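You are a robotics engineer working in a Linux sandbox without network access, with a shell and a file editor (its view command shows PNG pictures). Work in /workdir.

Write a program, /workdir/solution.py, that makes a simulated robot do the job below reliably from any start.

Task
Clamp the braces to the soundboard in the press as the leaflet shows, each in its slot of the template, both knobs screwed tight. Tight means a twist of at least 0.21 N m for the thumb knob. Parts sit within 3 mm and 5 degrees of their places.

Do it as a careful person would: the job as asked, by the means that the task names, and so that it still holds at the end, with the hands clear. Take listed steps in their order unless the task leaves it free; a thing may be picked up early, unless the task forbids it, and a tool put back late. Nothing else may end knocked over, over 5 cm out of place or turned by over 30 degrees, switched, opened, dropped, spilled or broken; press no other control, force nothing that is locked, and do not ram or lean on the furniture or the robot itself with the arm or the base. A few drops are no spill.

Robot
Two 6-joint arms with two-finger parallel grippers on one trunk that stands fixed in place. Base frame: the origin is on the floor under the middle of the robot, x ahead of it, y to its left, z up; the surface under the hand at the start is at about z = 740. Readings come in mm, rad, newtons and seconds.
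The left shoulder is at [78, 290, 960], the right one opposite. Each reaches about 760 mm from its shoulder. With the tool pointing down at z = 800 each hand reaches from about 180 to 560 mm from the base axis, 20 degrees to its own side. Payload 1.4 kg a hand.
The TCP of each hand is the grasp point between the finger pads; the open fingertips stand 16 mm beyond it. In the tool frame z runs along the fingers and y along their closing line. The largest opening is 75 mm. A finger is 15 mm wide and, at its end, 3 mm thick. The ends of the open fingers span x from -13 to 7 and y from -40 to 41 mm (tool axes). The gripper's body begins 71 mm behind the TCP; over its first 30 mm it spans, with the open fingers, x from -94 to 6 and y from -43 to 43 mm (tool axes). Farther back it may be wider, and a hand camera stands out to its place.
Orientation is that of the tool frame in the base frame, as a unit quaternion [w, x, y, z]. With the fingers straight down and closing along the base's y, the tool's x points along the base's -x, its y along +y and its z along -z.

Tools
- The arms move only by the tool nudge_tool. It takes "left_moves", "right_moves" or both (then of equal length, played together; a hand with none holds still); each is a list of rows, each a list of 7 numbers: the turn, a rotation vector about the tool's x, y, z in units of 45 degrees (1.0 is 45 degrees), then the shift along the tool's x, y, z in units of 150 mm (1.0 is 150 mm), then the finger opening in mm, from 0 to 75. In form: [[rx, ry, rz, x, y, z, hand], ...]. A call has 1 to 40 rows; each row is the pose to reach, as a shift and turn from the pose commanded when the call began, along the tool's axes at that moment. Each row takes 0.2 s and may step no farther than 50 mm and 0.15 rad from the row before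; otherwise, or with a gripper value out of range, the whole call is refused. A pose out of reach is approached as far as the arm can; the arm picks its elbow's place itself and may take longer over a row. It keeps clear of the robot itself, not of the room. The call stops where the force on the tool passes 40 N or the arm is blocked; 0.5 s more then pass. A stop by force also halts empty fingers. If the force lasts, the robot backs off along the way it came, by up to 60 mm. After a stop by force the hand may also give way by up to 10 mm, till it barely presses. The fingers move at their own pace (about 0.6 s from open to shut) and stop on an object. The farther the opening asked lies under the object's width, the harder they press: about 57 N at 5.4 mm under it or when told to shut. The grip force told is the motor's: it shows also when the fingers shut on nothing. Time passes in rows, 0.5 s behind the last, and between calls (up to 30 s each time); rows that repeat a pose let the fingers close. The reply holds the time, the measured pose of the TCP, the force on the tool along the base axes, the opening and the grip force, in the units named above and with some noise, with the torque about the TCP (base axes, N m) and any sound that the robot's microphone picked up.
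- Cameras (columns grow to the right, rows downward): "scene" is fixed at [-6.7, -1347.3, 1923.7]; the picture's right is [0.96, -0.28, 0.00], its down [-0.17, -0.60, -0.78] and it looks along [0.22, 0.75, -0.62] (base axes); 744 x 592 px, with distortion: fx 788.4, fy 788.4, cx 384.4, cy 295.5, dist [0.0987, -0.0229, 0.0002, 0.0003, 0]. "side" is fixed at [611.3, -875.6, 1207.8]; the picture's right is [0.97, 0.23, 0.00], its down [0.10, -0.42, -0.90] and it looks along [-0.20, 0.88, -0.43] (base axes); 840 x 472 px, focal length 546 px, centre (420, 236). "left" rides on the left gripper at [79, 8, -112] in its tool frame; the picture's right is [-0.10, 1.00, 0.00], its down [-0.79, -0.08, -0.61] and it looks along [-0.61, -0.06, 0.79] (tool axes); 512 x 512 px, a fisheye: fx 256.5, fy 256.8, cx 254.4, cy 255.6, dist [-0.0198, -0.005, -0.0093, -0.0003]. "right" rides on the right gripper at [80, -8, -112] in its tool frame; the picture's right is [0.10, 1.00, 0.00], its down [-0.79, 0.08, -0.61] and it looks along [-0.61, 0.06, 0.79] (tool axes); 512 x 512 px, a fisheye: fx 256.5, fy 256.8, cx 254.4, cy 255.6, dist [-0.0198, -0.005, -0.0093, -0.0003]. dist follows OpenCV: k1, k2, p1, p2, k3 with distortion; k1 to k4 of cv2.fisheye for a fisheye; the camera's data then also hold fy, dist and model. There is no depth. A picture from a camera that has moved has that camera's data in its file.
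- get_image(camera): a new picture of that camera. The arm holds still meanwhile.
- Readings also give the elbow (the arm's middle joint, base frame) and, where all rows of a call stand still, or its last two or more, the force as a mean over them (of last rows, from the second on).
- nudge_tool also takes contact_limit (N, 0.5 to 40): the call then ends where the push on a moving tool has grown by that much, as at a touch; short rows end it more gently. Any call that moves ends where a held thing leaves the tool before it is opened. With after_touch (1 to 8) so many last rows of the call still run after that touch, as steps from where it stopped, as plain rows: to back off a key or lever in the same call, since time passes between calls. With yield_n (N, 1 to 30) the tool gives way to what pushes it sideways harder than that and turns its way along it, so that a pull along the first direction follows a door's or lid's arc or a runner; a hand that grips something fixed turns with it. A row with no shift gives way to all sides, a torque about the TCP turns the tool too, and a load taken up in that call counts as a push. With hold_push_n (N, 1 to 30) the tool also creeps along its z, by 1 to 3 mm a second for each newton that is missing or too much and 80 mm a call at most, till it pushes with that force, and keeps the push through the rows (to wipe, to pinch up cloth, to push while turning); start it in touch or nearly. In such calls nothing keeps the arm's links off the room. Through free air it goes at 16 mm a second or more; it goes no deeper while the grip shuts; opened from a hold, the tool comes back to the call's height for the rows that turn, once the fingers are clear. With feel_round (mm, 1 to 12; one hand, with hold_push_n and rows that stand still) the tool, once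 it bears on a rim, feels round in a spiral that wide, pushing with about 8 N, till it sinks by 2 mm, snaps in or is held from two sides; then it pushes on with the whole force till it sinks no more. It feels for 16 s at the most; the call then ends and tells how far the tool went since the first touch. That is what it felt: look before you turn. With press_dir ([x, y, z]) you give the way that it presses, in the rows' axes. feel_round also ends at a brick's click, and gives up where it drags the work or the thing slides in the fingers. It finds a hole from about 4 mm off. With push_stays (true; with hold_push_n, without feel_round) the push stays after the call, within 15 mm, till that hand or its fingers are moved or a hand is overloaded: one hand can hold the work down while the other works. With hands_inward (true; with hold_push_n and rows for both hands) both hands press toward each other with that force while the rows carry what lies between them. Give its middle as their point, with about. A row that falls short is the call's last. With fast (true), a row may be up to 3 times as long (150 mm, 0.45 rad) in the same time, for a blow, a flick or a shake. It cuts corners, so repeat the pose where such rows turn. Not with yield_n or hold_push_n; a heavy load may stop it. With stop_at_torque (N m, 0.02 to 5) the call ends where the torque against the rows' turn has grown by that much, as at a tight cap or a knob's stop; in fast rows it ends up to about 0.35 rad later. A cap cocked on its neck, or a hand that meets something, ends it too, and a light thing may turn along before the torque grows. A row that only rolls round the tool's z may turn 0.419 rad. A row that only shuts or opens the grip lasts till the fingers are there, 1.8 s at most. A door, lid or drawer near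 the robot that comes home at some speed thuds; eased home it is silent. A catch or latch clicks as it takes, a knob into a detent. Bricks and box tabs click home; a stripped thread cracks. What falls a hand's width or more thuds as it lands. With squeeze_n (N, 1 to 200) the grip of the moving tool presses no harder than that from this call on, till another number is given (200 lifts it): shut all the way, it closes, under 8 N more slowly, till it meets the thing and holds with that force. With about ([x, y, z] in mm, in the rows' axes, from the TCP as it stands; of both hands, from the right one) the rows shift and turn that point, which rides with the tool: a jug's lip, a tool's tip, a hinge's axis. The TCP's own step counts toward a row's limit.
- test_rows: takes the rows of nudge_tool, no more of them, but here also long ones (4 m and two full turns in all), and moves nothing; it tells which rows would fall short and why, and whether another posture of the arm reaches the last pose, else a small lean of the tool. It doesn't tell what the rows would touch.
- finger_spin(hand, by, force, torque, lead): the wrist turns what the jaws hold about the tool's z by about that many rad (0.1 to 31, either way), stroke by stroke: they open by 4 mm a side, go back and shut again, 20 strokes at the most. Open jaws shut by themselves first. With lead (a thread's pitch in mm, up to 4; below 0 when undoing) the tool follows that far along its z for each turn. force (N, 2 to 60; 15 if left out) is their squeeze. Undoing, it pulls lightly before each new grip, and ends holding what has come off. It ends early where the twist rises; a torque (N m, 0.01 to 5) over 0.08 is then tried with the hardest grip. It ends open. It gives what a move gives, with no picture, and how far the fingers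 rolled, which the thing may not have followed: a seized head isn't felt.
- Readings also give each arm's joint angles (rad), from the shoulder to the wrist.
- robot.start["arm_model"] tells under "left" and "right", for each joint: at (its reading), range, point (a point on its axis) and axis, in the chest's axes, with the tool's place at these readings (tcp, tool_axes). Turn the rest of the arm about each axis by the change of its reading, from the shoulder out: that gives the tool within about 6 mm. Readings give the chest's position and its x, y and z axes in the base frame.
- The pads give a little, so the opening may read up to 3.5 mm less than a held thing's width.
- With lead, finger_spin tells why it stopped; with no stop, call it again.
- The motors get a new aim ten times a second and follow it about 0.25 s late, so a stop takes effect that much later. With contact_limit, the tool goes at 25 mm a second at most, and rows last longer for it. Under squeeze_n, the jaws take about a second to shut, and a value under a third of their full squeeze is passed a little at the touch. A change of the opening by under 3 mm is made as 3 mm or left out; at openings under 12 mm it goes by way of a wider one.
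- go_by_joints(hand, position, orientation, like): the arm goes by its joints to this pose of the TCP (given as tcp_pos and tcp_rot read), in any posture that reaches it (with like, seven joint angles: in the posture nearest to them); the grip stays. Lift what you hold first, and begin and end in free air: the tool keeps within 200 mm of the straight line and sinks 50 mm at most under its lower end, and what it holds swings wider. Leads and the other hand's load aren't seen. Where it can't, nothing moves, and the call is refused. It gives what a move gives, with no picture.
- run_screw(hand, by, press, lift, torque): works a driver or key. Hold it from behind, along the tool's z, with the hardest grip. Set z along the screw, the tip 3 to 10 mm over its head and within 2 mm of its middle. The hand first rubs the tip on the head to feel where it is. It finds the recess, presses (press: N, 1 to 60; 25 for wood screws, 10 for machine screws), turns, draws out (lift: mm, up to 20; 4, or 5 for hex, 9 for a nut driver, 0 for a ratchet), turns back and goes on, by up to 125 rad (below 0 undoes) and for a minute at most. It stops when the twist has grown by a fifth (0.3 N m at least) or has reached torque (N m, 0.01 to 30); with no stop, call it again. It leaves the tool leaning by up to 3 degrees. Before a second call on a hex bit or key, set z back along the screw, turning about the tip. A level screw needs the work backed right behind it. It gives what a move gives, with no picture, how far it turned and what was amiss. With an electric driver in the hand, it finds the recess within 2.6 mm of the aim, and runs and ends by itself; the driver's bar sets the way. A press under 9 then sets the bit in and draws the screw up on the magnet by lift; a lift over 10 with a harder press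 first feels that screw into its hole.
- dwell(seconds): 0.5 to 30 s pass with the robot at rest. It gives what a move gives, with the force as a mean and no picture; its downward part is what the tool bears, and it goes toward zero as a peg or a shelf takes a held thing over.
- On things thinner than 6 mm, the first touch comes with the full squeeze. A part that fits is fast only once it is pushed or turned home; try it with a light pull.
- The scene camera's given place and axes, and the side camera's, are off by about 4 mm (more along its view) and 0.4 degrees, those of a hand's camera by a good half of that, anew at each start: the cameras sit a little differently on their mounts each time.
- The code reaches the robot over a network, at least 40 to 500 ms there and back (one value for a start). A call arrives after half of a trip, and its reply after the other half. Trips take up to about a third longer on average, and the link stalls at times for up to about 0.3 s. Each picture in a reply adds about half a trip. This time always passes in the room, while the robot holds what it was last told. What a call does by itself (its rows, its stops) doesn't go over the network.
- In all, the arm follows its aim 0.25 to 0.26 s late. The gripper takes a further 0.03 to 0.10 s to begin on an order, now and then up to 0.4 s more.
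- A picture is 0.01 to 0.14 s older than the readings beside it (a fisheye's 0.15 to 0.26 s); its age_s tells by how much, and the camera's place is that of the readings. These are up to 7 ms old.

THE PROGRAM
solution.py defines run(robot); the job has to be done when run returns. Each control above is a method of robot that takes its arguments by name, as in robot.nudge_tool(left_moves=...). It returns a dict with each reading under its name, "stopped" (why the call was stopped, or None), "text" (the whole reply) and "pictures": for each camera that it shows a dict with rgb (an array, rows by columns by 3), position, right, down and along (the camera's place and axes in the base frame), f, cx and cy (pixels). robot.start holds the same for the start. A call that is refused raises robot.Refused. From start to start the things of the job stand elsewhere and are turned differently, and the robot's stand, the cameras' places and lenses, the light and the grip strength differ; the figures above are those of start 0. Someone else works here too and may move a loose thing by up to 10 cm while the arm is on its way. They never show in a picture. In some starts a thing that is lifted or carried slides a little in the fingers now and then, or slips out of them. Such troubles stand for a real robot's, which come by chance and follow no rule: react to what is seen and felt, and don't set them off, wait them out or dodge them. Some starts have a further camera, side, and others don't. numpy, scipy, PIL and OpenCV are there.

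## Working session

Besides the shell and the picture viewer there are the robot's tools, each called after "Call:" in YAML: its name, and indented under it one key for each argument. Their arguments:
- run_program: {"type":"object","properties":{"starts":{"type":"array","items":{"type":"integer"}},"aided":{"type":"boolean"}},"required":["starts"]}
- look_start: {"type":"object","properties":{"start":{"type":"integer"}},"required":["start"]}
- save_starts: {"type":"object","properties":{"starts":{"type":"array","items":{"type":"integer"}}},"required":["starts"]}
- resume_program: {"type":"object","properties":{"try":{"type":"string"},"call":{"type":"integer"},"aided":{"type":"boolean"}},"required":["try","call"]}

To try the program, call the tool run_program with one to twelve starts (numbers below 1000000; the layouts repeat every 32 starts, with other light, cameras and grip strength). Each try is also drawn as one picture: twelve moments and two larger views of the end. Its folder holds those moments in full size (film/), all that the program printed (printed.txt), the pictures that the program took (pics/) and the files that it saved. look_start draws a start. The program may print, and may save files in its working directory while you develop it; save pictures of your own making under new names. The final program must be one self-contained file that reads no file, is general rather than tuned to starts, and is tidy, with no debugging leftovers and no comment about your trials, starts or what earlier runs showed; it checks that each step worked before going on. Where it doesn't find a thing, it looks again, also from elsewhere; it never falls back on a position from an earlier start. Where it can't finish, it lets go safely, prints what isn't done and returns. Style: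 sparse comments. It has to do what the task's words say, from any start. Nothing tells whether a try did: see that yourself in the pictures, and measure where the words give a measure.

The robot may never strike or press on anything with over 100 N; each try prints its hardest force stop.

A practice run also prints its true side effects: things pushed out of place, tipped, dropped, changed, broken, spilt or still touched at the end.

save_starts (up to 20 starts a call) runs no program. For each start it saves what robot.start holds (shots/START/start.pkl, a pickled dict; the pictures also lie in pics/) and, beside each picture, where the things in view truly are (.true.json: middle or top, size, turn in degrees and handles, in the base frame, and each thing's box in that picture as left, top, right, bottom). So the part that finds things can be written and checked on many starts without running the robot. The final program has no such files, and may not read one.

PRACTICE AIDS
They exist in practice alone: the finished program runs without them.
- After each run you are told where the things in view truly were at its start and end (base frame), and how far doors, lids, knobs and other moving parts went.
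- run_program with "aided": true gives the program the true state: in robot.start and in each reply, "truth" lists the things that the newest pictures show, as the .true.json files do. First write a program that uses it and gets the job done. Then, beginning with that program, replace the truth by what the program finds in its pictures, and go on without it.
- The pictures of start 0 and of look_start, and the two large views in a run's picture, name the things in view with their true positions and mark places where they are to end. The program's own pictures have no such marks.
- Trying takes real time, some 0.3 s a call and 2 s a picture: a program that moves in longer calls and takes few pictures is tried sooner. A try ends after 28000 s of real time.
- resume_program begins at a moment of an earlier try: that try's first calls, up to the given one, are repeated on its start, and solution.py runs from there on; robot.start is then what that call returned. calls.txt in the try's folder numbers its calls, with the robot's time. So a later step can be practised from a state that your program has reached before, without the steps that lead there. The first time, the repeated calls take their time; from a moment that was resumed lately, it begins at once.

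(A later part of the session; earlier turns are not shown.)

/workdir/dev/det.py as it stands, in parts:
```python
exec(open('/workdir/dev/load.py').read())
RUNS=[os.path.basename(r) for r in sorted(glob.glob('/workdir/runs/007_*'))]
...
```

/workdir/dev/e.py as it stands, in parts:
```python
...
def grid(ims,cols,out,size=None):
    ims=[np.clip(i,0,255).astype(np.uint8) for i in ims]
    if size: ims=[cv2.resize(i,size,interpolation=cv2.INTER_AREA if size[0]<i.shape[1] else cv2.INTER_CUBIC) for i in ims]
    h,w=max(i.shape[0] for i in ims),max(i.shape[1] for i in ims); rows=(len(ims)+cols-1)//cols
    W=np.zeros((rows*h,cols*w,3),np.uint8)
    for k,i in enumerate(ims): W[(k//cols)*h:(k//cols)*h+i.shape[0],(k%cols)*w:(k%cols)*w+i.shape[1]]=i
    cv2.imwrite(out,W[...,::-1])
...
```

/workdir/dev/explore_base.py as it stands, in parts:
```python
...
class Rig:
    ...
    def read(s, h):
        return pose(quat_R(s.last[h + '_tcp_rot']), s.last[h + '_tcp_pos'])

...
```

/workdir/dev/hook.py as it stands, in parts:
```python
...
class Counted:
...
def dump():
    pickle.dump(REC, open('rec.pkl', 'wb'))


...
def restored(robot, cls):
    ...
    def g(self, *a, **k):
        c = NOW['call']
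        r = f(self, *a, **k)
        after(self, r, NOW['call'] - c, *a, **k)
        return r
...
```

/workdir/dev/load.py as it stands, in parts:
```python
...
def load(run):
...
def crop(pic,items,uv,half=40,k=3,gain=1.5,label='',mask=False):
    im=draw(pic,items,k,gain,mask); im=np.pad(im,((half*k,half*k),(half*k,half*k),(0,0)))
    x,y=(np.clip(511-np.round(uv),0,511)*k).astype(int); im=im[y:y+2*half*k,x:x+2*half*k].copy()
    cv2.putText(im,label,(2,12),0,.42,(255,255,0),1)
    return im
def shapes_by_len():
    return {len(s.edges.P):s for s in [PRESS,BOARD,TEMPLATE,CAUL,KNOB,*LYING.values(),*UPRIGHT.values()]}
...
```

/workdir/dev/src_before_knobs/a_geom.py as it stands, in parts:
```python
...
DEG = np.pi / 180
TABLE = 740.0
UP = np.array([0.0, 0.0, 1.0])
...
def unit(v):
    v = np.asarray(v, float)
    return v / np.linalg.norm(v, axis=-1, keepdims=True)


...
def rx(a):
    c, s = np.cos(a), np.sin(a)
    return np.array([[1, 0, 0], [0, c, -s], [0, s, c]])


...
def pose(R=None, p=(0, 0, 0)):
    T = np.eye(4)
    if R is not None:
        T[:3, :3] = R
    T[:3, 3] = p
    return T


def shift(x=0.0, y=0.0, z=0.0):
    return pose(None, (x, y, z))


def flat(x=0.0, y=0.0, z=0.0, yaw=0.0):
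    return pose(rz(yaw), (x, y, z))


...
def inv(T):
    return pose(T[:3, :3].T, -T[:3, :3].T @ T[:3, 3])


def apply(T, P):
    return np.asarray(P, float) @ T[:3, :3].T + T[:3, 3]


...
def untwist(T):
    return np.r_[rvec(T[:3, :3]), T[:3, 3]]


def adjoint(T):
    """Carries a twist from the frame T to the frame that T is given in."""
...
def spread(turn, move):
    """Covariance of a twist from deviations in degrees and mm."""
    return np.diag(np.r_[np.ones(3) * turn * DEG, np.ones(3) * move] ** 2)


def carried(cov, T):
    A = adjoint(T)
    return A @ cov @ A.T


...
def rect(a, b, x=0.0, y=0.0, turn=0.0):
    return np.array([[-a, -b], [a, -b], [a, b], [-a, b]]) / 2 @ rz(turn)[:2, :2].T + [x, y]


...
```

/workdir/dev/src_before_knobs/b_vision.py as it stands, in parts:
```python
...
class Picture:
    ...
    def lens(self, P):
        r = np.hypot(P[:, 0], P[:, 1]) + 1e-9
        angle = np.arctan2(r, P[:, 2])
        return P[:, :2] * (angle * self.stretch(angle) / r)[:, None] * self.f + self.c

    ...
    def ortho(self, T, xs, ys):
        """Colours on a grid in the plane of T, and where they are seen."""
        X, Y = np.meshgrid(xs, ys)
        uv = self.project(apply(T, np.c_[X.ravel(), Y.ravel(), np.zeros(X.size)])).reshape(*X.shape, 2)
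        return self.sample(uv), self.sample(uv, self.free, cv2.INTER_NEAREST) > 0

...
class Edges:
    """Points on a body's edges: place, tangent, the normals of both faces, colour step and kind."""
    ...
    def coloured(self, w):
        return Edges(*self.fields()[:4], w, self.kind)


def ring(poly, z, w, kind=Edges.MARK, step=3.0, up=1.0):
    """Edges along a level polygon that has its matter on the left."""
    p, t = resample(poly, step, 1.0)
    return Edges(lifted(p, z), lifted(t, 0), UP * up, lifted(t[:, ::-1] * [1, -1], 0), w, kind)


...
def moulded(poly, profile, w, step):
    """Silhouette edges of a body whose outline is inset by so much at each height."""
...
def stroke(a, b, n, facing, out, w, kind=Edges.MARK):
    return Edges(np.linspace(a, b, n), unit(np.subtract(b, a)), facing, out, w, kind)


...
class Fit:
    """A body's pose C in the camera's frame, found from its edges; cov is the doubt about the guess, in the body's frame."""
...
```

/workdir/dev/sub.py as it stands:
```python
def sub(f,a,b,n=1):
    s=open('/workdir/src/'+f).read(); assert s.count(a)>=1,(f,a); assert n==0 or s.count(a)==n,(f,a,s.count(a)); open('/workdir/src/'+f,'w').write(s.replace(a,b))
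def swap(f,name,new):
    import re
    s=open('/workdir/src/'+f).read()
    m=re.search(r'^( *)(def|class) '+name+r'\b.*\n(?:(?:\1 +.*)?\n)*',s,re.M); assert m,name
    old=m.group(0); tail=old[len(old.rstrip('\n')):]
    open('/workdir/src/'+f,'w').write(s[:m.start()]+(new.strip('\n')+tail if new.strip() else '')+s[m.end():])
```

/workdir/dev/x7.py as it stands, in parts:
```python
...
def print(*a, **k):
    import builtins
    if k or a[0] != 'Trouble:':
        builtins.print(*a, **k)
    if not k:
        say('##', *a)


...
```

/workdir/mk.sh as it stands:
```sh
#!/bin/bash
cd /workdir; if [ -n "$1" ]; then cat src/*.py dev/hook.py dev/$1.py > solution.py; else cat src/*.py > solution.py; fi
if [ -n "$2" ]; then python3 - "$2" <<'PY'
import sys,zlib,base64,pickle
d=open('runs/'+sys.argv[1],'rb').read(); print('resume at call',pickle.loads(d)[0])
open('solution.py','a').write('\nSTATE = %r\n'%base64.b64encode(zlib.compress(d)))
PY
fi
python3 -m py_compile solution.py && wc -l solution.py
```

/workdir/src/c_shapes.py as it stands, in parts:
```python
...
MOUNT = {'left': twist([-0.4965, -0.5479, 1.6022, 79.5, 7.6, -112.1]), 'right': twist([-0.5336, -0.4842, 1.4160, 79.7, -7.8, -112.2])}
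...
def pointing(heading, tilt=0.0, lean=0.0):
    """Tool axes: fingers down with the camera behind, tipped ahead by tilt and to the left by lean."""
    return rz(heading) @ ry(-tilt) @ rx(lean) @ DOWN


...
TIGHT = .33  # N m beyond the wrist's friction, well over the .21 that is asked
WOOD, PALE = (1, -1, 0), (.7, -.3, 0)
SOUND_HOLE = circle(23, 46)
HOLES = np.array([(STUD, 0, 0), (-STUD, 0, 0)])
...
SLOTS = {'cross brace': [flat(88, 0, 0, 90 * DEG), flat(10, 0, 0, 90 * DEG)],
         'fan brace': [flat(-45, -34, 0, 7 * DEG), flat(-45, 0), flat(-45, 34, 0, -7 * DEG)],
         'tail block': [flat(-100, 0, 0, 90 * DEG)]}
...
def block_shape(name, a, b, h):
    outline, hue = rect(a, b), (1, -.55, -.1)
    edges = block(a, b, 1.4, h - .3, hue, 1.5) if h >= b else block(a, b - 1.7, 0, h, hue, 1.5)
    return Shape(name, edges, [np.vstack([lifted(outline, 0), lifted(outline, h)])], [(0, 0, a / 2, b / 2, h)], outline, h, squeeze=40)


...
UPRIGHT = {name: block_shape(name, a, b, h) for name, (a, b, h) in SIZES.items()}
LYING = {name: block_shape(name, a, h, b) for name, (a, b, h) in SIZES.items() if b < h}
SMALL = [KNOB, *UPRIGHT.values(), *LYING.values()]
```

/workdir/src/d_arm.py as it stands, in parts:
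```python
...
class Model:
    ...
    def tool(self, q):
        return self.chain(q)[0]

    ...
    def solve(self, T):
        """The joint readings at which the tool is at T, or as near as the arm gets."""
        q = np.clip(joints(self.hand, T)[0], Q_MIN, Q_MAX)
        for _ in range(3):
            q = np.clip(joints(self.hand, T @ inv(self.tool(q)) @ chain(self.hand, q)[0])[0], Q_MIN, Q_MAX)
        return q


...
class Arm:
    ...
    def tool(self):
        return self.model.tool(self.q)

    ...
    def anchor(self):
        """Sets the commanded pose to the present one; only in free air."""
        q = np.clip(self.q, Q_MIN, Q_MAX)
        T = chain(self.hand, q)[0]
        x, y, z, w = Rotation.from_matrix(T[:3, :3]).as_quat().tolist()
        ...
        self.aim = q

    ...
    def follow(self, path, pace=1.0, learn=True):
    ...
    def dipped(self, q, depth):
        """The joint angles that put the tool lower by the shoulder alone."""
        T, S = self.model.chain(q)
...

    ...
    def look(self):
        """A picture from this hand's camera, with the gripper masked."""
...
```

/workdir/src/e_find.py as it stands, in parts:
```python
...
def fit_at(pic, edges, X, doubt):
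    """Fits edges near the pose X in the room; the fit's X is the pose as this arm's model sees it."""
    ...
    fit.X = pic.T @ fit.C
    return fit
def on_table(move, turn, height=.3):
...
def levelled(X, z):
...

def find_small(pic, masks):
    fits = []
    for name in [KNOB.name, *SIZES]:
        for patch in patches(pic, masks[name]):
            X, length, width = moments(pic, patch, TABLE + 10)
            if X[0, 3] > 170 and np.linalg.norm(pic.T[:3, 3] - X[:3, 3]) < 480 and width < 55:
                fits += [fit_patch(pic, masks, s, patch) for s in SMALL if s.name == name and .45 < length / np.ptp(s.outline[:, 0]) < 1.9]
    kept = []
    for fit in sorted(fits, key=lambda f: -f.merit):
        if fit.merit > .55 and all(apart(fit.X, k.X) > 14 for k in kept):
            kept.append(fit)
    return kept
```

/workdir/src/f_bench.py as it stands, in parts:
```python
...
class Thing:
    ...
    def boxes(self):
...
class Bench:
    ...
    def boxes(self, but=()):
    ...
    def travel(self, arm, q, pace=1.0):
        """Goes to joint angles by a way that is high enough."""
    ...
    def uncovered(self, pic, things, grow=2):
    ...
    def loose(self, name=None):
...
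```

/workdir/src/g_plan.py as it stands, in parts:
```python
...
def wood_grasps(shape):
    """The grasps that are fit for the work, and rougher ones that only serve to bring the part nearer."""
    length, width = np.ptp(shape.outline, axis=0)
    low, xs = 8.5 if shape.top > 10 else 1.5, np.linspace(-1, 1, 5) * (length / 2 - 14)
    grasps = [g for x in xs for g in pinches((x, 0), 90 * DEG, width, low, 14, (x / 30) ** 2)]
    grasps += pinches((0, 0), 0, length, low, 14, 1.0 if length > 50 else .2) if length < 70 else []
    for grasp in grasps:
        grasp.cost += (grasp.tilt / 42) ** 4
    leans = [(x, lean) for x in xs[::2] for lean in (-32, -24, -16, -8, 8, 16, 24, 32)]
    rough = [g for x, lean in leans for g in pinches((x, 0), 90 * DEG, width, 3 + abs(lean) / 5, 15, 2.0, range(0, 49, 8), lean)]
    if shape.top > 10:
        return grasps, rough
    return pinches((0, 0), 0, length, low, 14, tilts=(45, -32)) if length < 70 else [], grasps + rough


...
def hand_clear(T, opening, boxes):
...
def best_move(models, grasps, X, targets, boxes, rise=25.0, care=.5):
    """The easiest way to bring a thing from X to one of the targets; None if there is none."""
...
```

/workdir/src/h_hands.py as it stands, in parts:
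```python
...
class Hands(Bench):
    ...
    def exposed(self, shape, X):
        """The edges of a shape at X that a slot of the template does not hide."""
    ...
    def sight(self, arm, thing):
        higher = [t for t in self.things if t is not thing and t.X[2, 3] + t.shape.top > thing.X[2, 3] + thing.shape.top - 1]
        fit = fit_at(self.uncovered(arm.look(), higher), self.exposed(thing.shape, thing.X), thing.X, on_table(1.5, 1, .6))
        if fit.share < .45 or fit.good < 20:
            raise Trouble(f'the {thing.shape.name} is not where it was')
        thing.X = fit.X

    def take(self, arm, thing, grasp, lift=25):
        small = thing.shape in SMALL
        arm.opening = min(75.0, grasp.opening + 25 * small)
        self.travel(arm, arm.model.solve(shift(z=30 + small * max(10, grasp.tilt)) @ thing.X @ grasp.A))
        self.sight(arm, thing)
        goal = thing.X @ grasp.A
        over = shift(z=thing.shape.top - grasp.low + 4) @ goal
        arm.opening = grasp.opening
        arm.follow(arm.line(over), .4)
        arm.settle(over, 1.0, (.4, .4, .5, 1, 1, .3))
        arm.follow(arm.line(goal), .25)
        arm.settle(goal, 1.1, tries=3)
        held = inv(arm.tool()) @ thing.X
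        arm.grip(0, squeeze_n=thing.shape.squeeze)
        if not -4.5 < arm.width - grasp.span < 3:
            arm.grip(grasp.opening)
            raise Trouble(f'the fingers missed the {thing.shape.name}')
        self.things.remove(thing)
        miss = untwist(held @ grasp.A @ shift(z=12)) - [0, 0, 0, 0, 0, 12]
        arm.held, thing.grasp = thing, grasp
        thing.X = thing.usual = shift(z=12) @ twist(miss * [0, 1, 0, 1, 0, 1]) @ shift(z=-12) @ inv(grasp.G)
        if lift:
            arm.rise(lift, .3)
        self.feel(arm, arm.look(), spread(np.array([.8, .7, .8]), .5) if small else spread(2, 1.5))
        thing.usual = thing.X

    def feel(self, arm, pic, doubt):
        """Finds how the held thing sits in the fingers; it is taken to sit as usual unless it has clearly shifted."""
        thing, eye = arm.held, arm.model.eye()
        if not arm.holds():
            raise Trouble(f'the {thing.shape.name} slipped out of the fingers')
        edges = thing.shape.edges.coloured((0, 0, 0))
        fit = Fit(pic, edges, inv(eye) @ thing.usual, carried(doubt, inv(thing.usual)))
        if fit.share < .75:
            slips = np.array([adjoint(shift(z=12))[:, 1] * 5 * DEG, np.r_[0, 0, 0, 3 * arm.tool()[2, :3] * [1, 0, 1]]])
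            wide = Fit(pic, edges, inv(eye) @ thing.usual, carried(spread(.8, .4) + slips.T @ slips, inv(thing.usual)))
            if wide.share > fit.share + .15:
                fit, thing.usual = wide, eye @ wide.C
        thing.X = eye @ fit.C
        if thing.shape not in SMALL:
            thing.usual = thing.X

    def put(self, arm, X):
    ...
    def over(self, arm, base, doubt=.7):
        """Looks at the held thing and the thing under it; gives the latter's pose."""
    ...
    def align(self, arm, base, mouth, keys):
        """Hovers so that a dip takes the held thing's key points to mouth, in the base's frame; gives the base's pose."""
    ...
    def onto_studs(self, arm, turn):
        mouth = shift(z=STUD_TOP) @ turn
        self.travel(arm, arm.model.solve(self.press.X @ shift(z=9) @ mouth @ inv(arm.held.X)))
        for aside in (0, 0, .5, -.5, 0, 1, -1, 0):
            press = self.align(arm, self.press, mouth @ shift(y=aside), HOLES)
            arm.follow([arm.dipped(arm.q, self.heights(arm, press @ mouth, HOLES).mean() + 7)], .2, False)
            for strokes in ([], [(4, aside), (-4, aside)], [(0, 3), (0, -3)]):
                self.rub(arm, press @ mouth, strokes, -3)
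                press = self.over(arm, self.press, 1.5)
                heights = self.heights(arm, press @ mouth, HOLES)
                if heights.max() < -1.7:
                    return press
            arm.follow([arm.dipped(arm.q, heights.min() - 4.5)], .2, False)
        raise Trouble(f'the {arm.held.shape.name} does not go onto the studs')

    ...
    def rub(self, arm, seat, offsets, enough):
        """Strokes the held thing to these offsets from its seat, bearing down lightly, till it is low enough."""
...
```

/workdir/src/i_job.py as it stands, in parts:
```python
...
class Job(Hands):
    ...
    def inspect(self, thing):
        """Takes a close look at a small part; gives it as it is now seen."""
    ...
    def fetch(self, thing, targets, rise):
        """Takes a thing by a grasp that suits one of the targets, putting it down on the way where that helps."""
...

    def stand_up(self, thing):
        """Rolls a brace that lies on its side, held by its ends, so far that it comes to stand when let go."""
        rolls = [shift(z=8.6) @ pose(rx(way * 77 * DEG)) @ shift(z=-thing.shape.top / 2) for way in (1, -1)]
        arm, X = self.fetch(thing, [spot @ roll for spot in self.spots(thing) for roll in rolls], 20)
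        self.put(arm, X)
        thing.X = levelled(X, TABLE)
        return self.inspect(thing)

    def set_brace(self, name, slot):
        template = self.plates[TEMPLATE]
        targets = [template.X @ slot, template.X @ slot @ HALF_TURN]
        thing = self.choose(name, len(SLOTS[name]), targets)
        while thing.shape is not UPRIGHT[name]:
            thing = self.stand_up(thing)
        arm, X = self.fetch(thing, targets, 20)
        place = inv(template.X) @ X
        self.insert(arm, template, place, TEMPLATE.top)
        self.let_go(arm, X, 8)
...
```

View /workdir/v1.png

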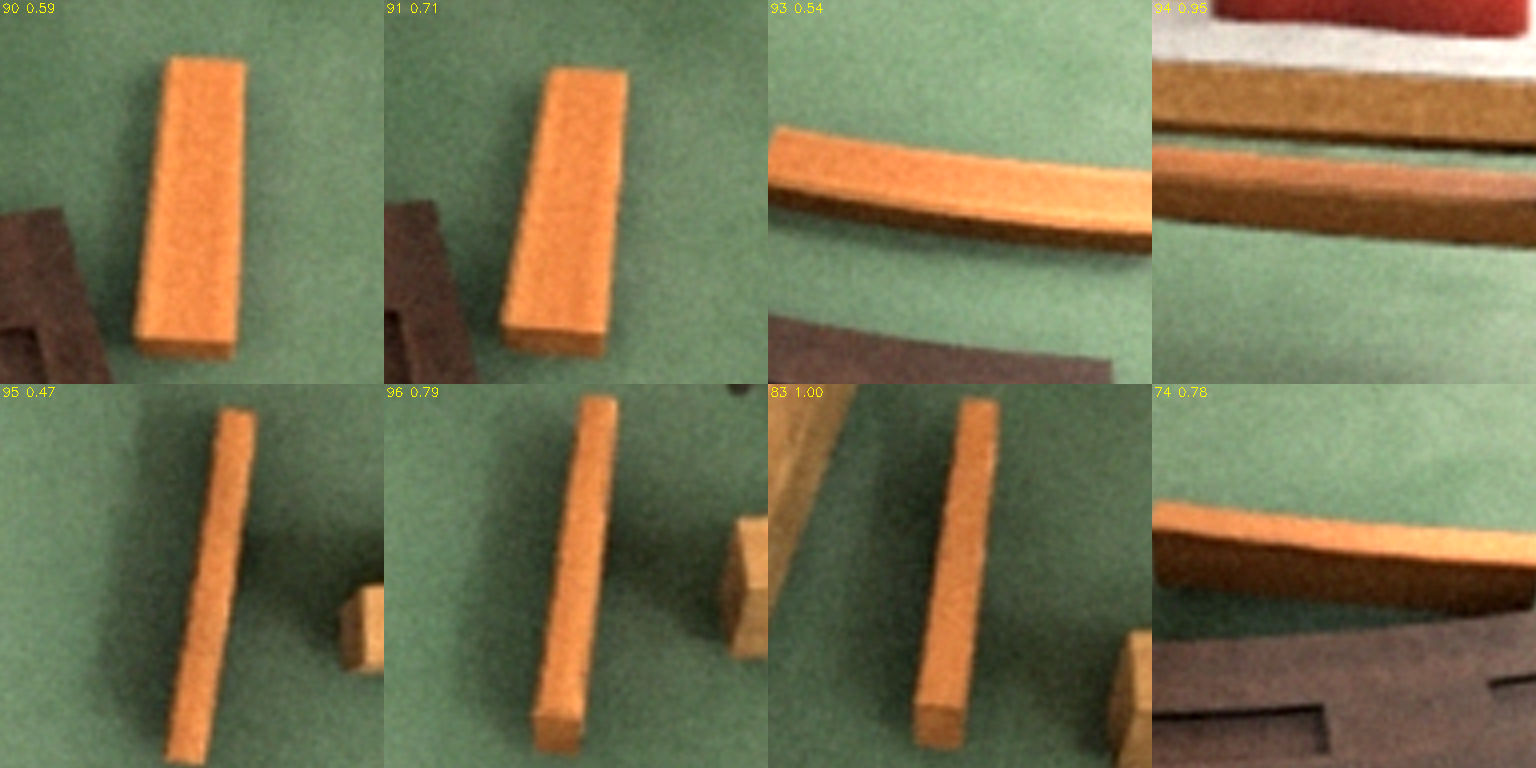

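```bash
cd /workdir && cat > /tmp/a.py <<'E'
exec(open('/workdir/dev/load.py').read())
R,get=load('026_start24'); S=shapes_by_len(); out=[]
for i in (91,93,95,96,83,74,66,57):
    pic=get(i); F=[f for f in pic.meta['fits'] if f['E'] in S and 'brace' in S[f['E']].name]
    f=F[0] if i!=95 else [f for f in F if S[f['E']].top==16][0]
    sh=S[f['E']]; X=pic.T@f['C']
    eye=inv(f['C'])[:3,3]
    L=np.ptp(sh.outline[:,0])/2
    img,_=pic.ortho(X@shift(z=sh.top),np.arange(-50,50,1/7.5),np.arange(-20,20,1/7.5))
    prof=img[:,200:550].mean(1)
    im=np.clip(np.hstack([img,np.repeat(prof[:,None],60,1)])*1.5,0,255).astype(np.uint8)
    for y in range(-20,20,2): im[int((y+20)*7.5),-14 if y%10==0 else -6:]=255
    for x in (-L,L): im[:20,int((x+50)*7.5)]=255
    cv2.putText(im,f'{i} {sh.name} {sh.top} eye {eye.round()}',(5,40),0,.55,(255,255,0),1)
    out.append(im)
grid(out,2,'v1.png')
E
python3 /tmp/a.py
```

```text
(no output)
```

View /workdir/v1.png

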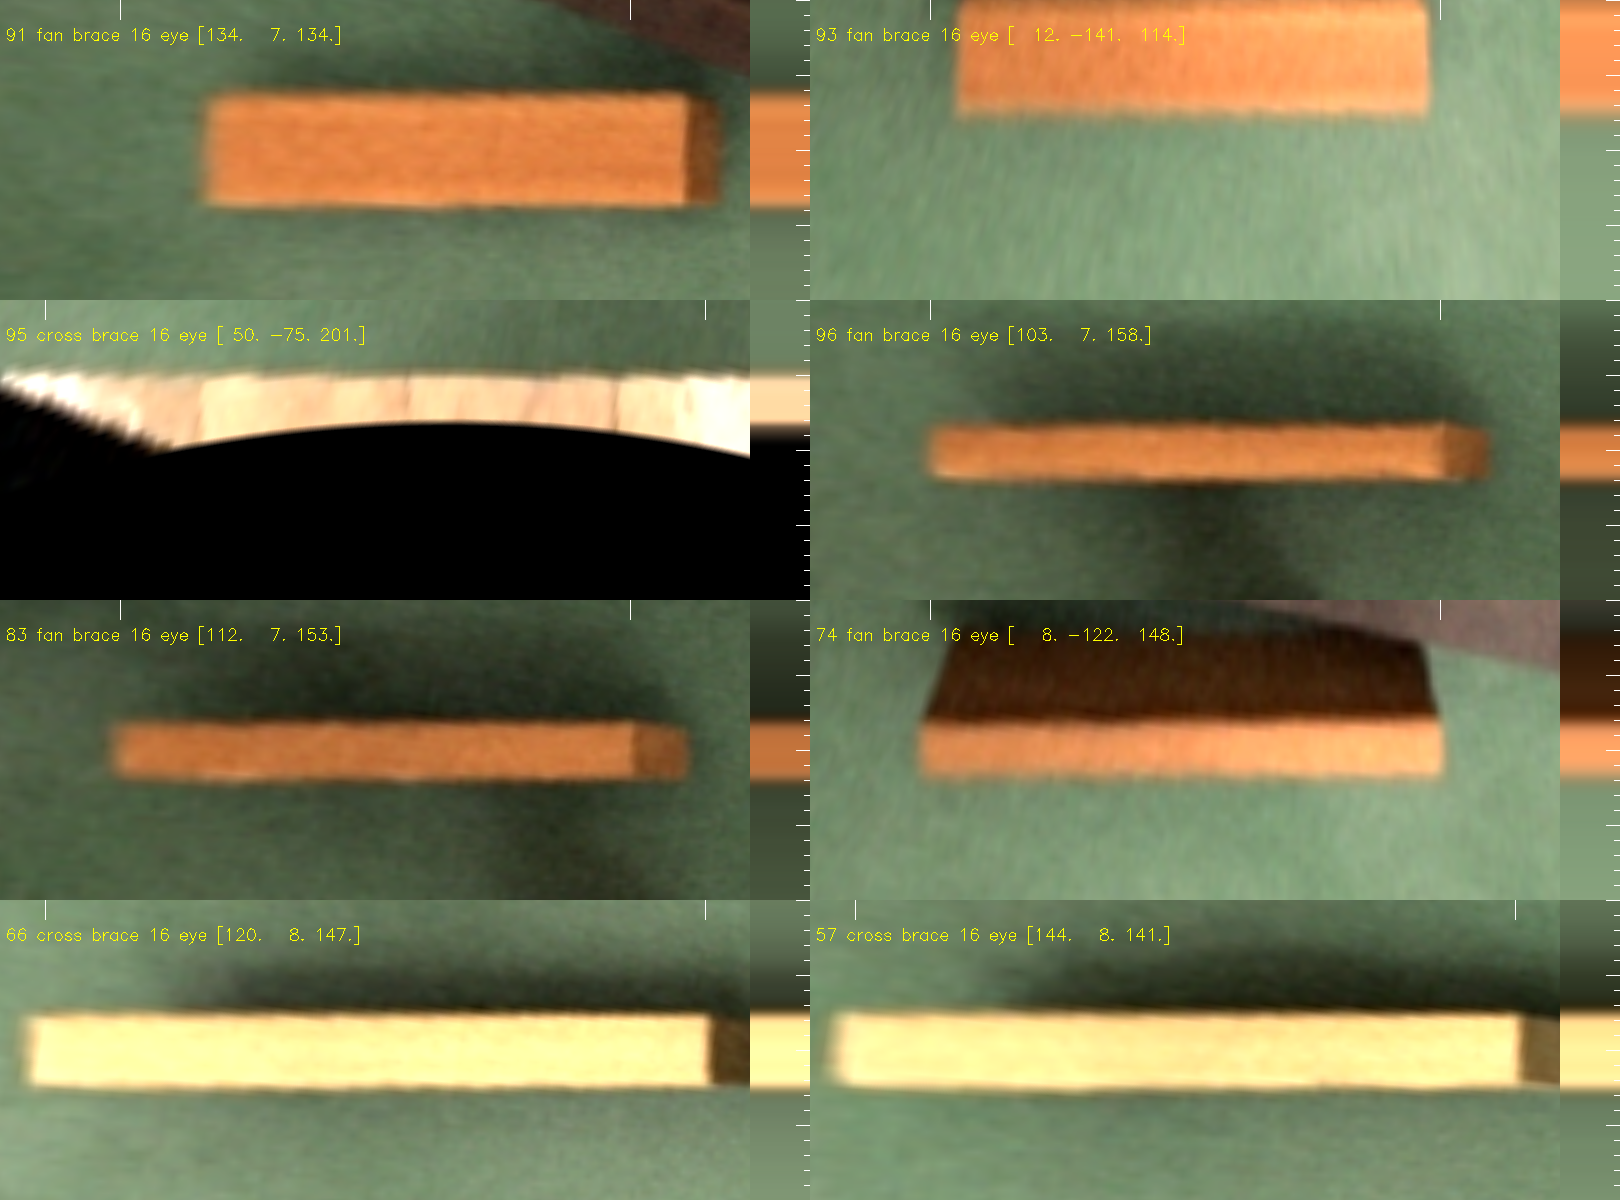

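```bash
cd /workdir && cat > dev/x9.py <<'E'


def run(robot):
    b, fresh = restored(robot, Job)
    t = b.loose('fan brace')[0]
    arm = b.arm('right')
    arm.anchor()
    arm.opening = 75
    X = flat(602, -517, 740, 160 * DEG)
    args = b.models, t.shape.rough, t.X
    m = best_move(*args, [flat(400, -330, 740, 45 * DEG), flat(400, -330, 740, 225 * DEG)], b.boxes([t]))
    b.take(arm, t, m.grasp)
    b.put(arm, m.to)
    arm.opening = 75
    out = []
    for heading in (45, -45):
        for tilt, far in ((40, 105), (20, 110), (0, 125)):
            R = pointing(heading * DEG, tilt * DEG)
            T = pose(R, t.X[:3, 3] + [0, 0, 4] - R @ (MOUNT['right'][:3, 3] + far * np.array([-.3, 0, .95])))
            while not hand_clear(shift(z=-5) @ T, 75, b.boxes([t])):
                T = shift(z=2) @ T
            b.travel(arm, arm.model.solve(T))
            pic = arm.look()
            out.append(inv(pic.T) @ t.X)
    pickle.dump(out, open('C.pkl', 'wb'))
    dump()
E
./mk.sh x9 026_start24/ck_8.pkl
```

```text
resume at call 323
1917 solution.py
```

Call:
resume_program:
  try: "026_start24"
  call: 323
  aided: true

```text
start 24: the program crashed; ended at 547 s after 1 calls; force stops 0; side effects: none; picture: runs/027_start24/film.png
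truly, at the start (base frame, mm): spruce soundboard middle [462.0, 227.0, 765.0], turned 173.0 degrees; orange template middle [450.0, -332.0, 767.0], turned -172.0 degrees; cross brace middle [391.0, -580.0, 748.0], turned -98.0 degrees; cross brace middle [323.0, -564.0, 748.0], turned -77.0 degrees; tail block middle [527.0, -567.0, 748.0], turned 69.0 degrees; fan brace middle [532.0, -254.0, 748.0], turned 4.0 degrees; fan brace middle [425.0, -506.0, 748.0], turned -13.0 degrees; fan brace middle [602.0, -517.0, 743.0], turned 160.0 degrees; clear caul middle [363.0, -71.0, 757.0], turned -93.0 degrees; thumb knob middle [353.0, 389.0, 748.0], turned 43.0 degrees; thumb knob middle [605.0, 424.0, 748.0], turned 150.0 degrees; template rest middle [435.0, -334.0, 752.0], turned -82.0 degrees; soundboard rest middle [447.0, 229.0, 752.0], turned -97.0 degrees; brace holder middle [454.0, -452.0, 743.0], turned -90.0 degrees; press base middle [535.0, -60.0, 774.0], turned -90.0 degrees
truly, at the end (base frame, mm): spruce soundboard middle [535.0, -60.0, 765.0], turned -90.0 degrees; orange template middle [536.0, -60.0, 770.0], turned -90.0 degrees; cross brace middle [536.0, -50.0, 774.0], turned 0.0 degrees; cross brace middle [535.0, 28.0, 774.0], turned 0.0 degrees; tail block middle [527.0, -567.0, 748.0], turned 69.0 degrees; fan brace middle [536.0, -105.0, 774.0], turned 90.0 degrees; fan brace middle [570.0, -104.0, 774.0], turned 97.0 degrees; fan brace middle [602.0, -517.0, 743.0], turned 160.0 degrees; clear caul middle [363.0, -71.0, 757.0], turned -93.0 degrees; thumb knob middle [353.0, 389.0, 748.0], turned 43.0 degrees; thumb knob middle [605.0, 424.0, 748.0], turned 150.0 degrees; press base middle [535.0, -60.0, 774.0], turned -90.0 degrees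; leaflet middle [753.0, -122.0, 873.0], turned -91.0 degrees; template rest middle [435.0, -334.0, 752.0], turned -82.0 degrees; soundboard rest middle [447.0, 229.0, 752.0], turned -97.0 degrees; brace holder middle [454.0, -452.0, 743.0], turned -90.0 degrees
Traceback (most recent call last):
  File "solution.py", line 1901, in run
    b.take(arm, t, m.grasp)
                   ^^^^^^^
AttributeError: 'NoneType' object has no attribute 'grasp'
```

```bash
cd /workdir && sed -i 's/\[flat(400, -330, 740, 45 \* DEG), flat(400, -330, 740, 225 \* DEG)\]/[flat(380, -570, 740, 5 * DEG), flat(380, -570, 740, 185 * DEG)]/; s/for heading in (45, -45)/for heading in (5, -85)/' dev/x9.py && ./mk.sh x9 026_start24/ck_8.pkl
```

```text
resume at call 323
1917 solution.py
```

Call:
resume_program:
  try: "026_start24"
  call: 323
  aided: true

```text
start 24: the program ran to its end; ended at 597 s after 29 calls; force stops 0; side effects: none; picture: runs/028_start24/film.png
truly, at the start (base frame, mm): spruce soundboard middle [462.0, 227.0, 765.0], turned 173.0 degrees; orange template middle [450.0, -332.0, 767.0], turned -172.0 degrees; cross brace middle [391.0, -580.0, 748.0], turned -98.0 degrees; cross brace middle [323.0, -564.0, 748.0], turned -77.0 degrees; tail block middle [527.0, -567.0, 748.0], turned 69.0 degrees; fan brace middle [532.0, -254.0, 748.0], turned 4.0 degrees; fan brace middle [425.0, -506.0, 748.0], turned -13.0 degrees; fan brace middle [602.0, -517.0, 743.0], turned 160.0 degrees; clear caul middle [363.0, -71.0, 757.0], turned -93.0 degrees; thumb knob middle [353.0, 389.0, 748.0], turned 43.0 degrees; thumb knob middle [605.0, 424.0, 748.0], turned 150.0 degrees; template rest middle [435.0, -334.0, 752.0], turned -82.0 degrees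; soundboard rest middle [447.0, 229.0, 752.0], turned -97.0 degrees; brace holder middle [454.0, -452.0, 743.0], turned -90.0 degrees; press base middle [535.0, -60.0, 774.0], turned -90.0 degrees
truly, at the end (base frame, mm): spruce soundboard middle [535.0, -60.0, 765.0], turned -90.0 degrees; orange template middle [536.0, -60.0, 770.0], turned -90.0 degrees; cross brace middle [536.0, -50.0, 774.0], turned 0.0 degrees; cross brace middle [535.0, 28.0, 774.0], turned 0.0 degrees; tail block middle [527.0, -567.0, 748.0], turned 69.0 degrees; fan brace middle [536.0, -105.0, 774.0], turned 90.0 degrees; fan brace middle [570.0, -104.0, 774.0], turned 97.0 degrees; fan brace middle [388.0, -565.0, 743.0], turned -175.0 degrees; clear caul middle [363.0, -71.0, 757.0], turned -93.0 degrees; thumb knob middle [353.0, 389.0, 748.0], turned 43.0 degrees; thumb knob middle [605.0, 424.0, 748.0], turned 150.0 degrees; brace holder middle [454.0, -452.0, 743.0], turned -90.0 degrees; template rest middle [435.0, -334.0, 752.0], turned -82.0 degrees; soundboard rest middle [447.0, 229.0, 752.0], turned -97.0 degrees
```

```bash
cd /workdir && cat > /tmp/a.py <<'E'
exec(open('/workdir/dev/load.py').read())
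R,get=load('028_start24'); C=pickle.load(open('runs/028_start24/C.pkl','rb')); out=[]; n=len(R['pics'])
for k,c in enumerate(C):
    pic=get(n-6+k); e=inv(c)[:3,3]
    p=[34*np.sign(e[0]),0,4]
    out.append(crop(pic,[],pic.lens(apply(c,[p]))[0],36,7,1.5,f'{e.round()}'))
grid(out,3,'v1.png')
E
python3 /tmp/a.py
```

```text
(no output)
```

View /workdir/v1.png

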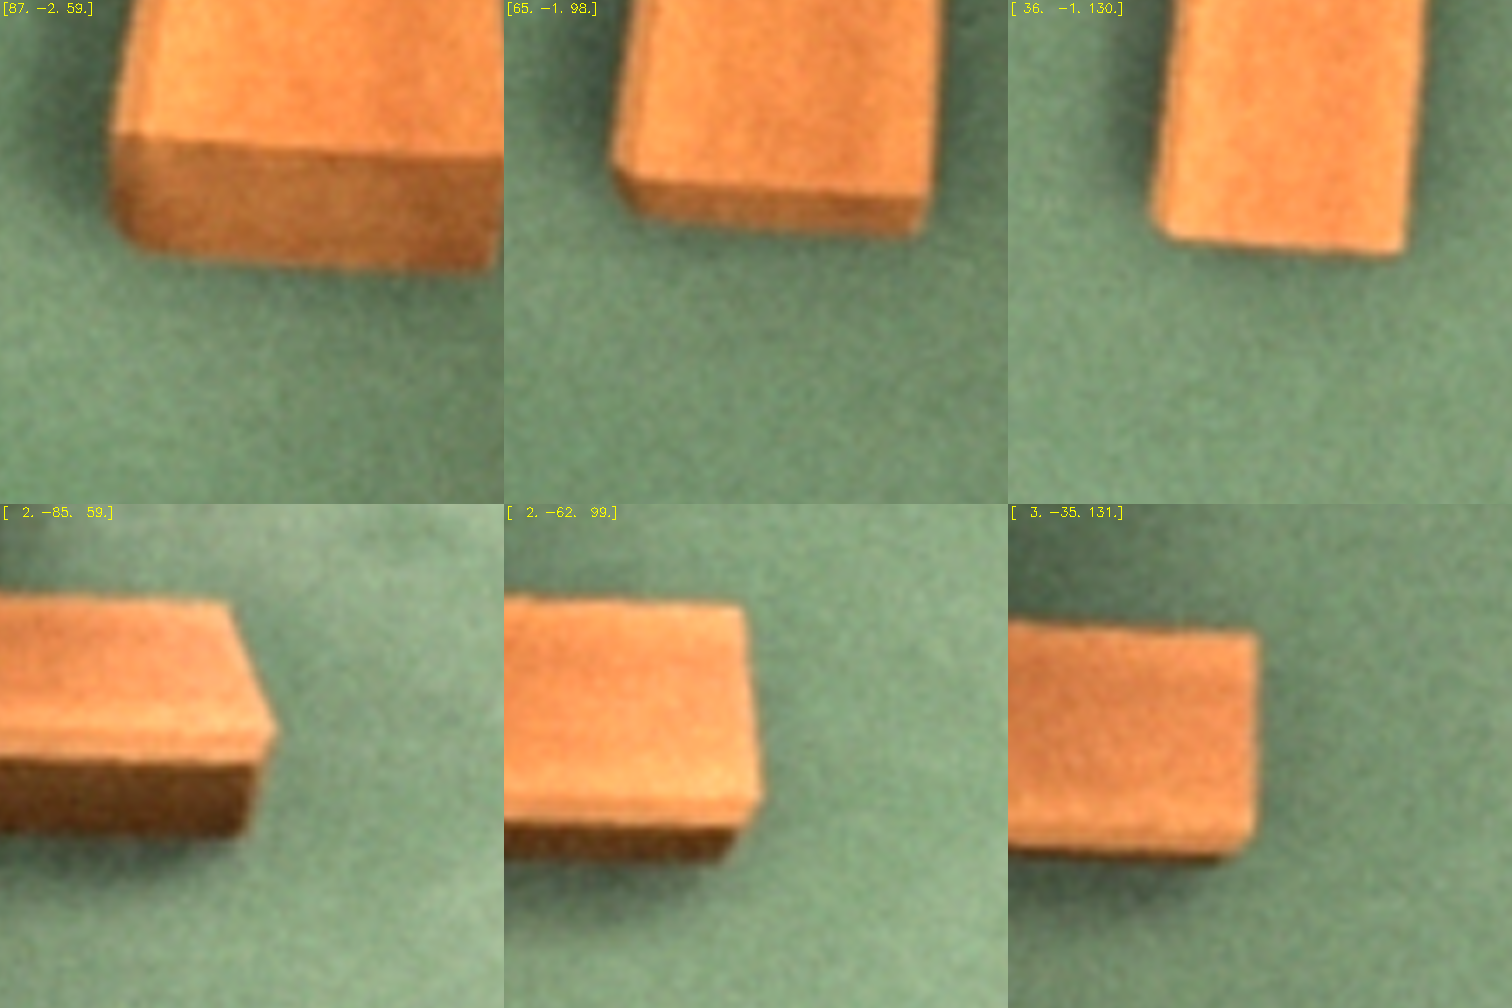

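```bash
cd /workdir && python3 - <<'E'
exec(open('dev/sub.py').read())
swap('b_vision.py','block','''
def block(a, b, h, foot, w, step):
    """Edges of an upright block with a chamfer (inset, height) round its foot."""
    edges = moulded(rect(a, b), [(foot[0], 0), (0, foot[1]), (0, h)], w, step)
    edges = edges[edges.P[:, 2] < h] + ring(rect(a, b), h, w, Edges.MARK, step)
    for x, y in rect(a, b):
        edges += stroke((x, y, foot[1] + 1.2), (x, y, h - 1.5), max(2, int(h / step) - 2), (np.sign(x), 0, 0), (0, np.sign(y), 0), w, Edges.OUTLINE)
    return edges
''')
sub('c_shapes.py',"    edges = block(a, b, 1.4, h - .3, hue, 1.5) if h >= b else block(a, b - 1.7, 0, h, hue, 1.5)\n","    edges = block(a, b, h - .2, FOOT, hue, 1.5) if h >= b else block(a, b - .8, h - .2, (.1, .3), hue, 1.5)\n")
sub('c_shapes.py',"WOOD, PALE =","FOOT = (1.0, 1.5)  # inset and height of the chamfer round a brace's foot\nWOOD, PALE =")
sub('e_find.py',"def find_small(",'''def foot_side(pic, shape, C):
    """Whether a lying brace, seen from its side, has its foot towards +y or -y: the chamfer makes that face look lower."""
    near, shares = np.sign(inv(C)[1, 3]), []
    for foot in (1, 0):
        lines = (8, foot * FOOT[0]), (8, shape.top - foot * FOOT[0]), (-8 + (1 - foot) * FOOT[1], shape.top)
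        edges = [stroke((-25, near * y, z), (25, near * y, z), 25, UP, (0, near * y, 0), (0, 0, 0)) for y, z in lines]
        shares.append(Fit(pic, sum(edges[1:], edges[0]), C, spread(np.array([.1, .1, .5]), np.array([.1, 1, .1]))).share)
    return near if shares[0] > shares[1] else -near


def find_small(''')
swap('i_job.py','stand_up','''
    def stand_up(self, thing):
        """Rolls a brace that lies on its side, held by its ends, so far that it comes to stand on its foot when let go."""
        spots = self.spots(thing)

        def rolled(way):
            return [spot @ shift(z=8.6) @ pose(rx(way * 77 * DEG)) @ shift(z=-thing.shape.top / 2) for spot in spots]

        arm, X = self.fetch(thing, rolled(1) + rolled(-1), 20)
        foot = foot_side(thing.picture, thing.shape, inv(thing.picture.T) @ thing.sighted)
        if foot * X[2, 1] > 0:
            self.put(arm, thing.origin)
            arm, X = self.fetch(thing, rolled(-foot), 20)
        self.put(arm, X)
        thing.X = levelled(X, TABLE)
        return self.inspect(thing)
''')
sub('g_plan.py',"tilts=(45, -32)","tilts=[45]")
sub('h_hands.py',"""        fit = fit_at(self.uncovered(arm.look(), higher), self.exposed(thing.shape, thing.X), thing.X, on_table(1.5, 1, .6))
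""","""        pic = self.uncovered(arm.look(), higher)
        fit = fit_at(pic, self.exposed(thing.shape, thing.X), thing.X, on_table(1.5, 1, .3 if thing.shape in SMALL else .6))
""")
sub('h_hands.py',"""        thing.X = fit.X

    def take""","""        thing.X = fit.X
        return pic, fit

    def take""")
sub('h_hands.py',"        self.sight(arm, thing)\n","        self.sighting = self.sight(arm, thing)\n")
sub('i_job.py',"foot_side(thing.picture, thing.shape, inv(thing.picture.T) @ thing.sighted)","foot_side(*self.sighting, thing.shape)")
sub('e_find.py',"def foot_side(pic, shape, C):","def foot_side(pic, fit, shape):")
sub('e_find.py',"np.sign(inv(C)[1, 3])","np.sign(inv(fit.C)[1, 3])")
sub('e_find.py',"sum(edges[1:], edges[0]), C, spread","sum(edges[1:], edges[0]), fit.C, spread")
sub('h_hands.py',"""        edges = thing.shape.edges.coloured((0, 0, 0))
        fit = Fit(pic, edges, inv(eye) @ thing.usual, carried(doubt, inv(thing.usual)))
        if fit.share < .75:
            slips = np.array([adjoint(shift(z=12))[:, 1] * 5 * DEG, np.r_[0, 0, 0, 3 * arm.tool()[2, :3] * [1, 0, 1]]])
            wide = Fit(pic, edges, inv(eye) @ thing.usual, carried(spread(.8, .4) + slips.T @ slips, inv(thing.usual)))
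""","""        edges, doubt = thing.shape.edges.coloured((0, 0, 0)), carried(doubt, inv(thing.usual))
        if thing.shape in SMALL:  # its size in the picture tells its distance too poorly
            ray = np.r_[0, 0, 0, unit((inv(thing.usual) @ eye)[:3, 3])]
            across = np.eye(6) - .9 * np.outer(ray, ray)
            doubt = across @ doubt @ across
        fit = Fit(pic, edges, inv(eye) @ thing.usual, doubt)
        if fit.share < .75:
            slips = np.array([adjoint(shift(z=12))[:, 1] * 5 * DEG, np.r_[0, 0, 0, 3 * arm.tool()[2, :3] * [1, 0, 1]]])
            wide = Fit(pic, edges, inv(eye) @ thing.usual, doubt + carried(slips.T @ slips, inv(thing.usual)))
""")
sub('h_hands.py',"""        for aside in (0, 0, .5, -.5, 0, 1, -1, 0):
            press = self.align(arm, self.press, mouth @ shift(y=aside), HOLES)
            arm.follow([arm.dipped(arm.q, self.heights(arm, press @ mouth, HOLES).mean() + 7)], .2, False)
            for strokes in ([], [(4, aside), (-4, aside)], [(0, 3), (0, -3)]):
                self.rub(arm, press @ mouth, strokes, -3)
                press = self.over(arm, self.press, 1.5)
                heights = self.heights(arm, press @ mouth, HOLES)
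                if heights.max() < -1.7:
                    return press
            arm.follow([arm.dipped(arm.q, heights.min() - 4.5)], .2, False)
""","""        along = 0.0
        for aside in (0, 0, .5, -.5, 0, 0, 1, -1, 0, 0):
            press = self.align(arm, self.press, mouth @ shift(along, aside), HOLES)
            arm.follow([arm.dipped(arm.q, self.heights(arm, press @ mouth, HOLES).mean() + 7)], .2, False)
            for strokes in ([], [(4, aside), (-4, aside)]):
                self.rub(arm, press @ mouth, strokes, -3)
                press = self.over(arm, self.press, 1.5)
                heights = self.heights(arm, press @ mouth, HOLES)
                if heights.max() < -1.7:
                    return press
                if heights.min() < -3:  # one hole is on its stud, which tells where the plate has to be along its length
                    along = (inv(press @ mouth) @ arm.tool() @ arm.held.X)[0, 3]
                    break
            arm.follow([arm.dipped(arm.q, heights.min() - 4.5)], .2, False)
""")
E
cat > /tmp/a.py <<'E'
exec(open('/workdir/dev/load.py').read())
import types
def fs(pic,C):
    near, shares = np.sign(inv(C)[1, 3]), []
    for foot in (1, 0):
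        lines = (8, foot * FOOT[0]), (8, 7 - foot * FOOT[0]), (-8 + (1 - foot) * FOOT[1], 7)
        edges = [stroke((-25, near * y, z), (25, near * y, z), 25, UP, (0, near * y, 0), (0, 0, 0)) for y, z in lines]
        shares.append(round(Fit(pic, sum(edges[1:], edges[0]), C, spread(np.array([.1, .1, .5]), np.array([.1, 1, .1]))).share,2))
    return shares
L=LYING['fan brace']
R,get=load('028_start24'); C=pickle.load(open('runs/028_start24/C.pkl','rb')); n=len(R['pics'])
for k,c in enumerate(C):
    pic=get(n-6+k); f=fit_at(pic,L.edges,pic.T@c,on_table(3,1,.3)); print(inv(f.C)[:3,3].round(),round(f.share,2),fs(pic,f.C))
R,get=load('026_start24')
for i in (91,93):
    pic=get(i); f=fit_at(pic,L.edges,pic.T@pic.meta['fits'][0]['guess'],on_table(1.5,1,.3)); print(inv(f.C)[:3,3].round(),round(f.share,2),fs(pic,f.C))
for i,name in ((57,'cross brace'),(66,'cross brace'),(74,'fan brace'),(83,'fan brace')):
    pic=get(i); S=UPRIGHT[name]; o=pic.meta['fits'][0]
    for h in (.3,5):
        f=fit_at(pic,S.edges,pic.T@o['guess'],on_table(1.5,1,h)); print(i,f.X[:3,3],round(f.share,2),end=' | ')
    pic=get(i+1); o=pic.meta['fits'][0]; ray=unit(inv(o['guess'])[:3,3])
    f=Fit(pic,S.edges.coloured((0,0,0)),o['guess'],spread(.8,3)); d=untwist(inv(o['guess'])@f.C)
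    print('held',[(round(g['share'],2),round(untwist(inv(o['guess'])@g['C'])[3:]@ray,1)) for g in pic.meta['fits']],'now',round(f.share,2),d[3:],round(d[3:]@ray,1))
E
python3 /tmp/a.py
```

```text
[86. -2. 54.] 0.91 [0.67, 0.43]
[66. -0. 95.] 0.67 [0.79, 0.41]
[ 37.  -1. 127.] 0.75 [1.0, 0.71]
[  3. -87.  56.] 0.96 [0.97, 0.99]
[  4. -61.  97.] 0.68 [1.0, 0.33]
[  4. -37. 131.] 0.71 [0.67, 0.67]
[134.   8. 133.] 1.0 [0.76, 0.68]
[  12. -140.  114.] 0.61 [1.0, 0.72]
57 [ 317.24 -570.36  741.15] 0.96 | 57 [ 316.76 -568.88  743.15] 0.99 | held [(0.7, np.float64(0.0)), (0.69, np.float64(-0.0))] now 0.73 [-0.78 -0.51 -0.35] -0.9
66 [ 385.85 -585.5   741.5 ] 0.95 | 66 [ 385.85 -585.47  741.6 ] 0.95 | held [(0.7, np.float64(0.0)), (0.7, np.float64(-0.0))] now 0.85 [ 0.76 -0.27  1.43] 1.5
74 [ 418.87 -512.98  739.69] 0.78 | 74 [ 418.87 -512.93  739.74] 0.79 | held [(0.64, np.float64(0.2)), (0.72, np.float64(2.4))] now 0.98 [-0.18 -3.2   2.31] 3.9
83 [ 529.19 -257.82  739.41] 1.0 | 83 [ 530.09 -257.68  737.67] 0.98 | held [(0.78, np.float64(-0.0))] now 0.78 [-0.45 -0.43 -0.42] -0.6
```

```bash
cd /workdir && cat > /tmp/a.py <<'E'
exec(open('/workdir/dev/load.py').read())
R,get=load('026_start24'); out=[]
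for i,name in ((74,'fan brace'),(75,'fan brace'),(77,'fan brace'),(58,'cross brace'),(67,'cross brace'),(84,'fan brace')):
    pic=get(i); S=UPRIGHT[name]; o=pic.meta['fits'][0]
    E=S.edges.coloured((0,0,0))
    f=Fit(pic,E,o['guess'],spread(.8,.4))
    p=[0,0,8] if name=='fan brace' and i<80 else [np.sign(inv(f.C)[0,3])*30,0,8]
    out.append(crop(pic,[(E,f.C)],pic.lens(apply(f.C,[p]))[0],36,7,1.6,f'{i} {inv(f.C)[:3,3].round()} {f.share:.2f}'))
grid(out,3,'v1.png')
E
python3 /tmp/a.py; grep -B4 -A12 "sound \[" runs/026_start24/log.txt | cut -c1-170
```

```text
[408s c252 p73] scan [ 419. -509.] ['fan 16@421,-510 0.88', 'tail16@522,-571 0.80']
[424s c262 p75] took @423,-509 lean 0 fan brace right tilt 25 [ 0.    0.   12.43] span 68.0 width 67.0 calls 10
[435s c267 p76]    keys [-0.27  0.81  2.41 -0.24  0.4   0.71] shares [0.73, 0.68, 0.84]
[438s c269 p77]    keys [ 0.87  0.53 -0.81  0.89  0.4  -2.3 ] shares [0.85, 0.84]
[440s c270 p77]    sound [ 1.97 -0.3  -3.15]
[448s c276 p78]    mend 5 [-0.08 -0.61 -0.1   0.   -0.02  0.  ]
[448s c277 p79]    keys [-0.76  2.56 13.08 -0.74  1.57 11.67] shares [0.81, 0.82]
[467s c282 p79]    rub True [-0.4  6.4  6.7] [-0.1  1.7  7.1] [-0.7  7.9  6.9] [-0.9 -1.7  4.6]
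[493s c289 p79]    rub False [-1.7 -1.4  0.2] [ 1.5  0.4 -0.4] [ 0.3  0.7 -0.2] [-0.3  0.2  0. ] [-1.4  0.2 -0.1] [ 1.1  0.5 -0.1] [ 0.1  0.1 -0.2]
[493s c290 p80]    keys [ 1.03  0.45  0.03  1.03  0.57 -0.11] shares [0.69, 0.73, 0.83]
[500s c295 p81] proud fan brace [0.23 0.17] [0.87, 0.95, 0.92, 0.93, 0.54] [([570, -104, 774], 97, 0)]
[500s c295 p81] done fan brace 1 real 410
[502s c297 p82] scan [ 529. -257.] ['fan 16@528,-255 0.91']
[514s c305 p84] took @527,-259 lean 0 fan brace right tilt 20 [ 0.    0.   12.09] span 7.0 width 5.9 calls 8
[522s c309 p85]    mend 2 [-0.42  0.02 -0.07  0.    0.    0.  ]
[526s c312 p86]    mend 2 [-0.16  0.21  0.05 -0.01  0.    0.  ]
[526s c313 p87]    keys [-0.38  1.44 11.86 -0.38  1.5  11.95] shares [0.75, 0.95]
```

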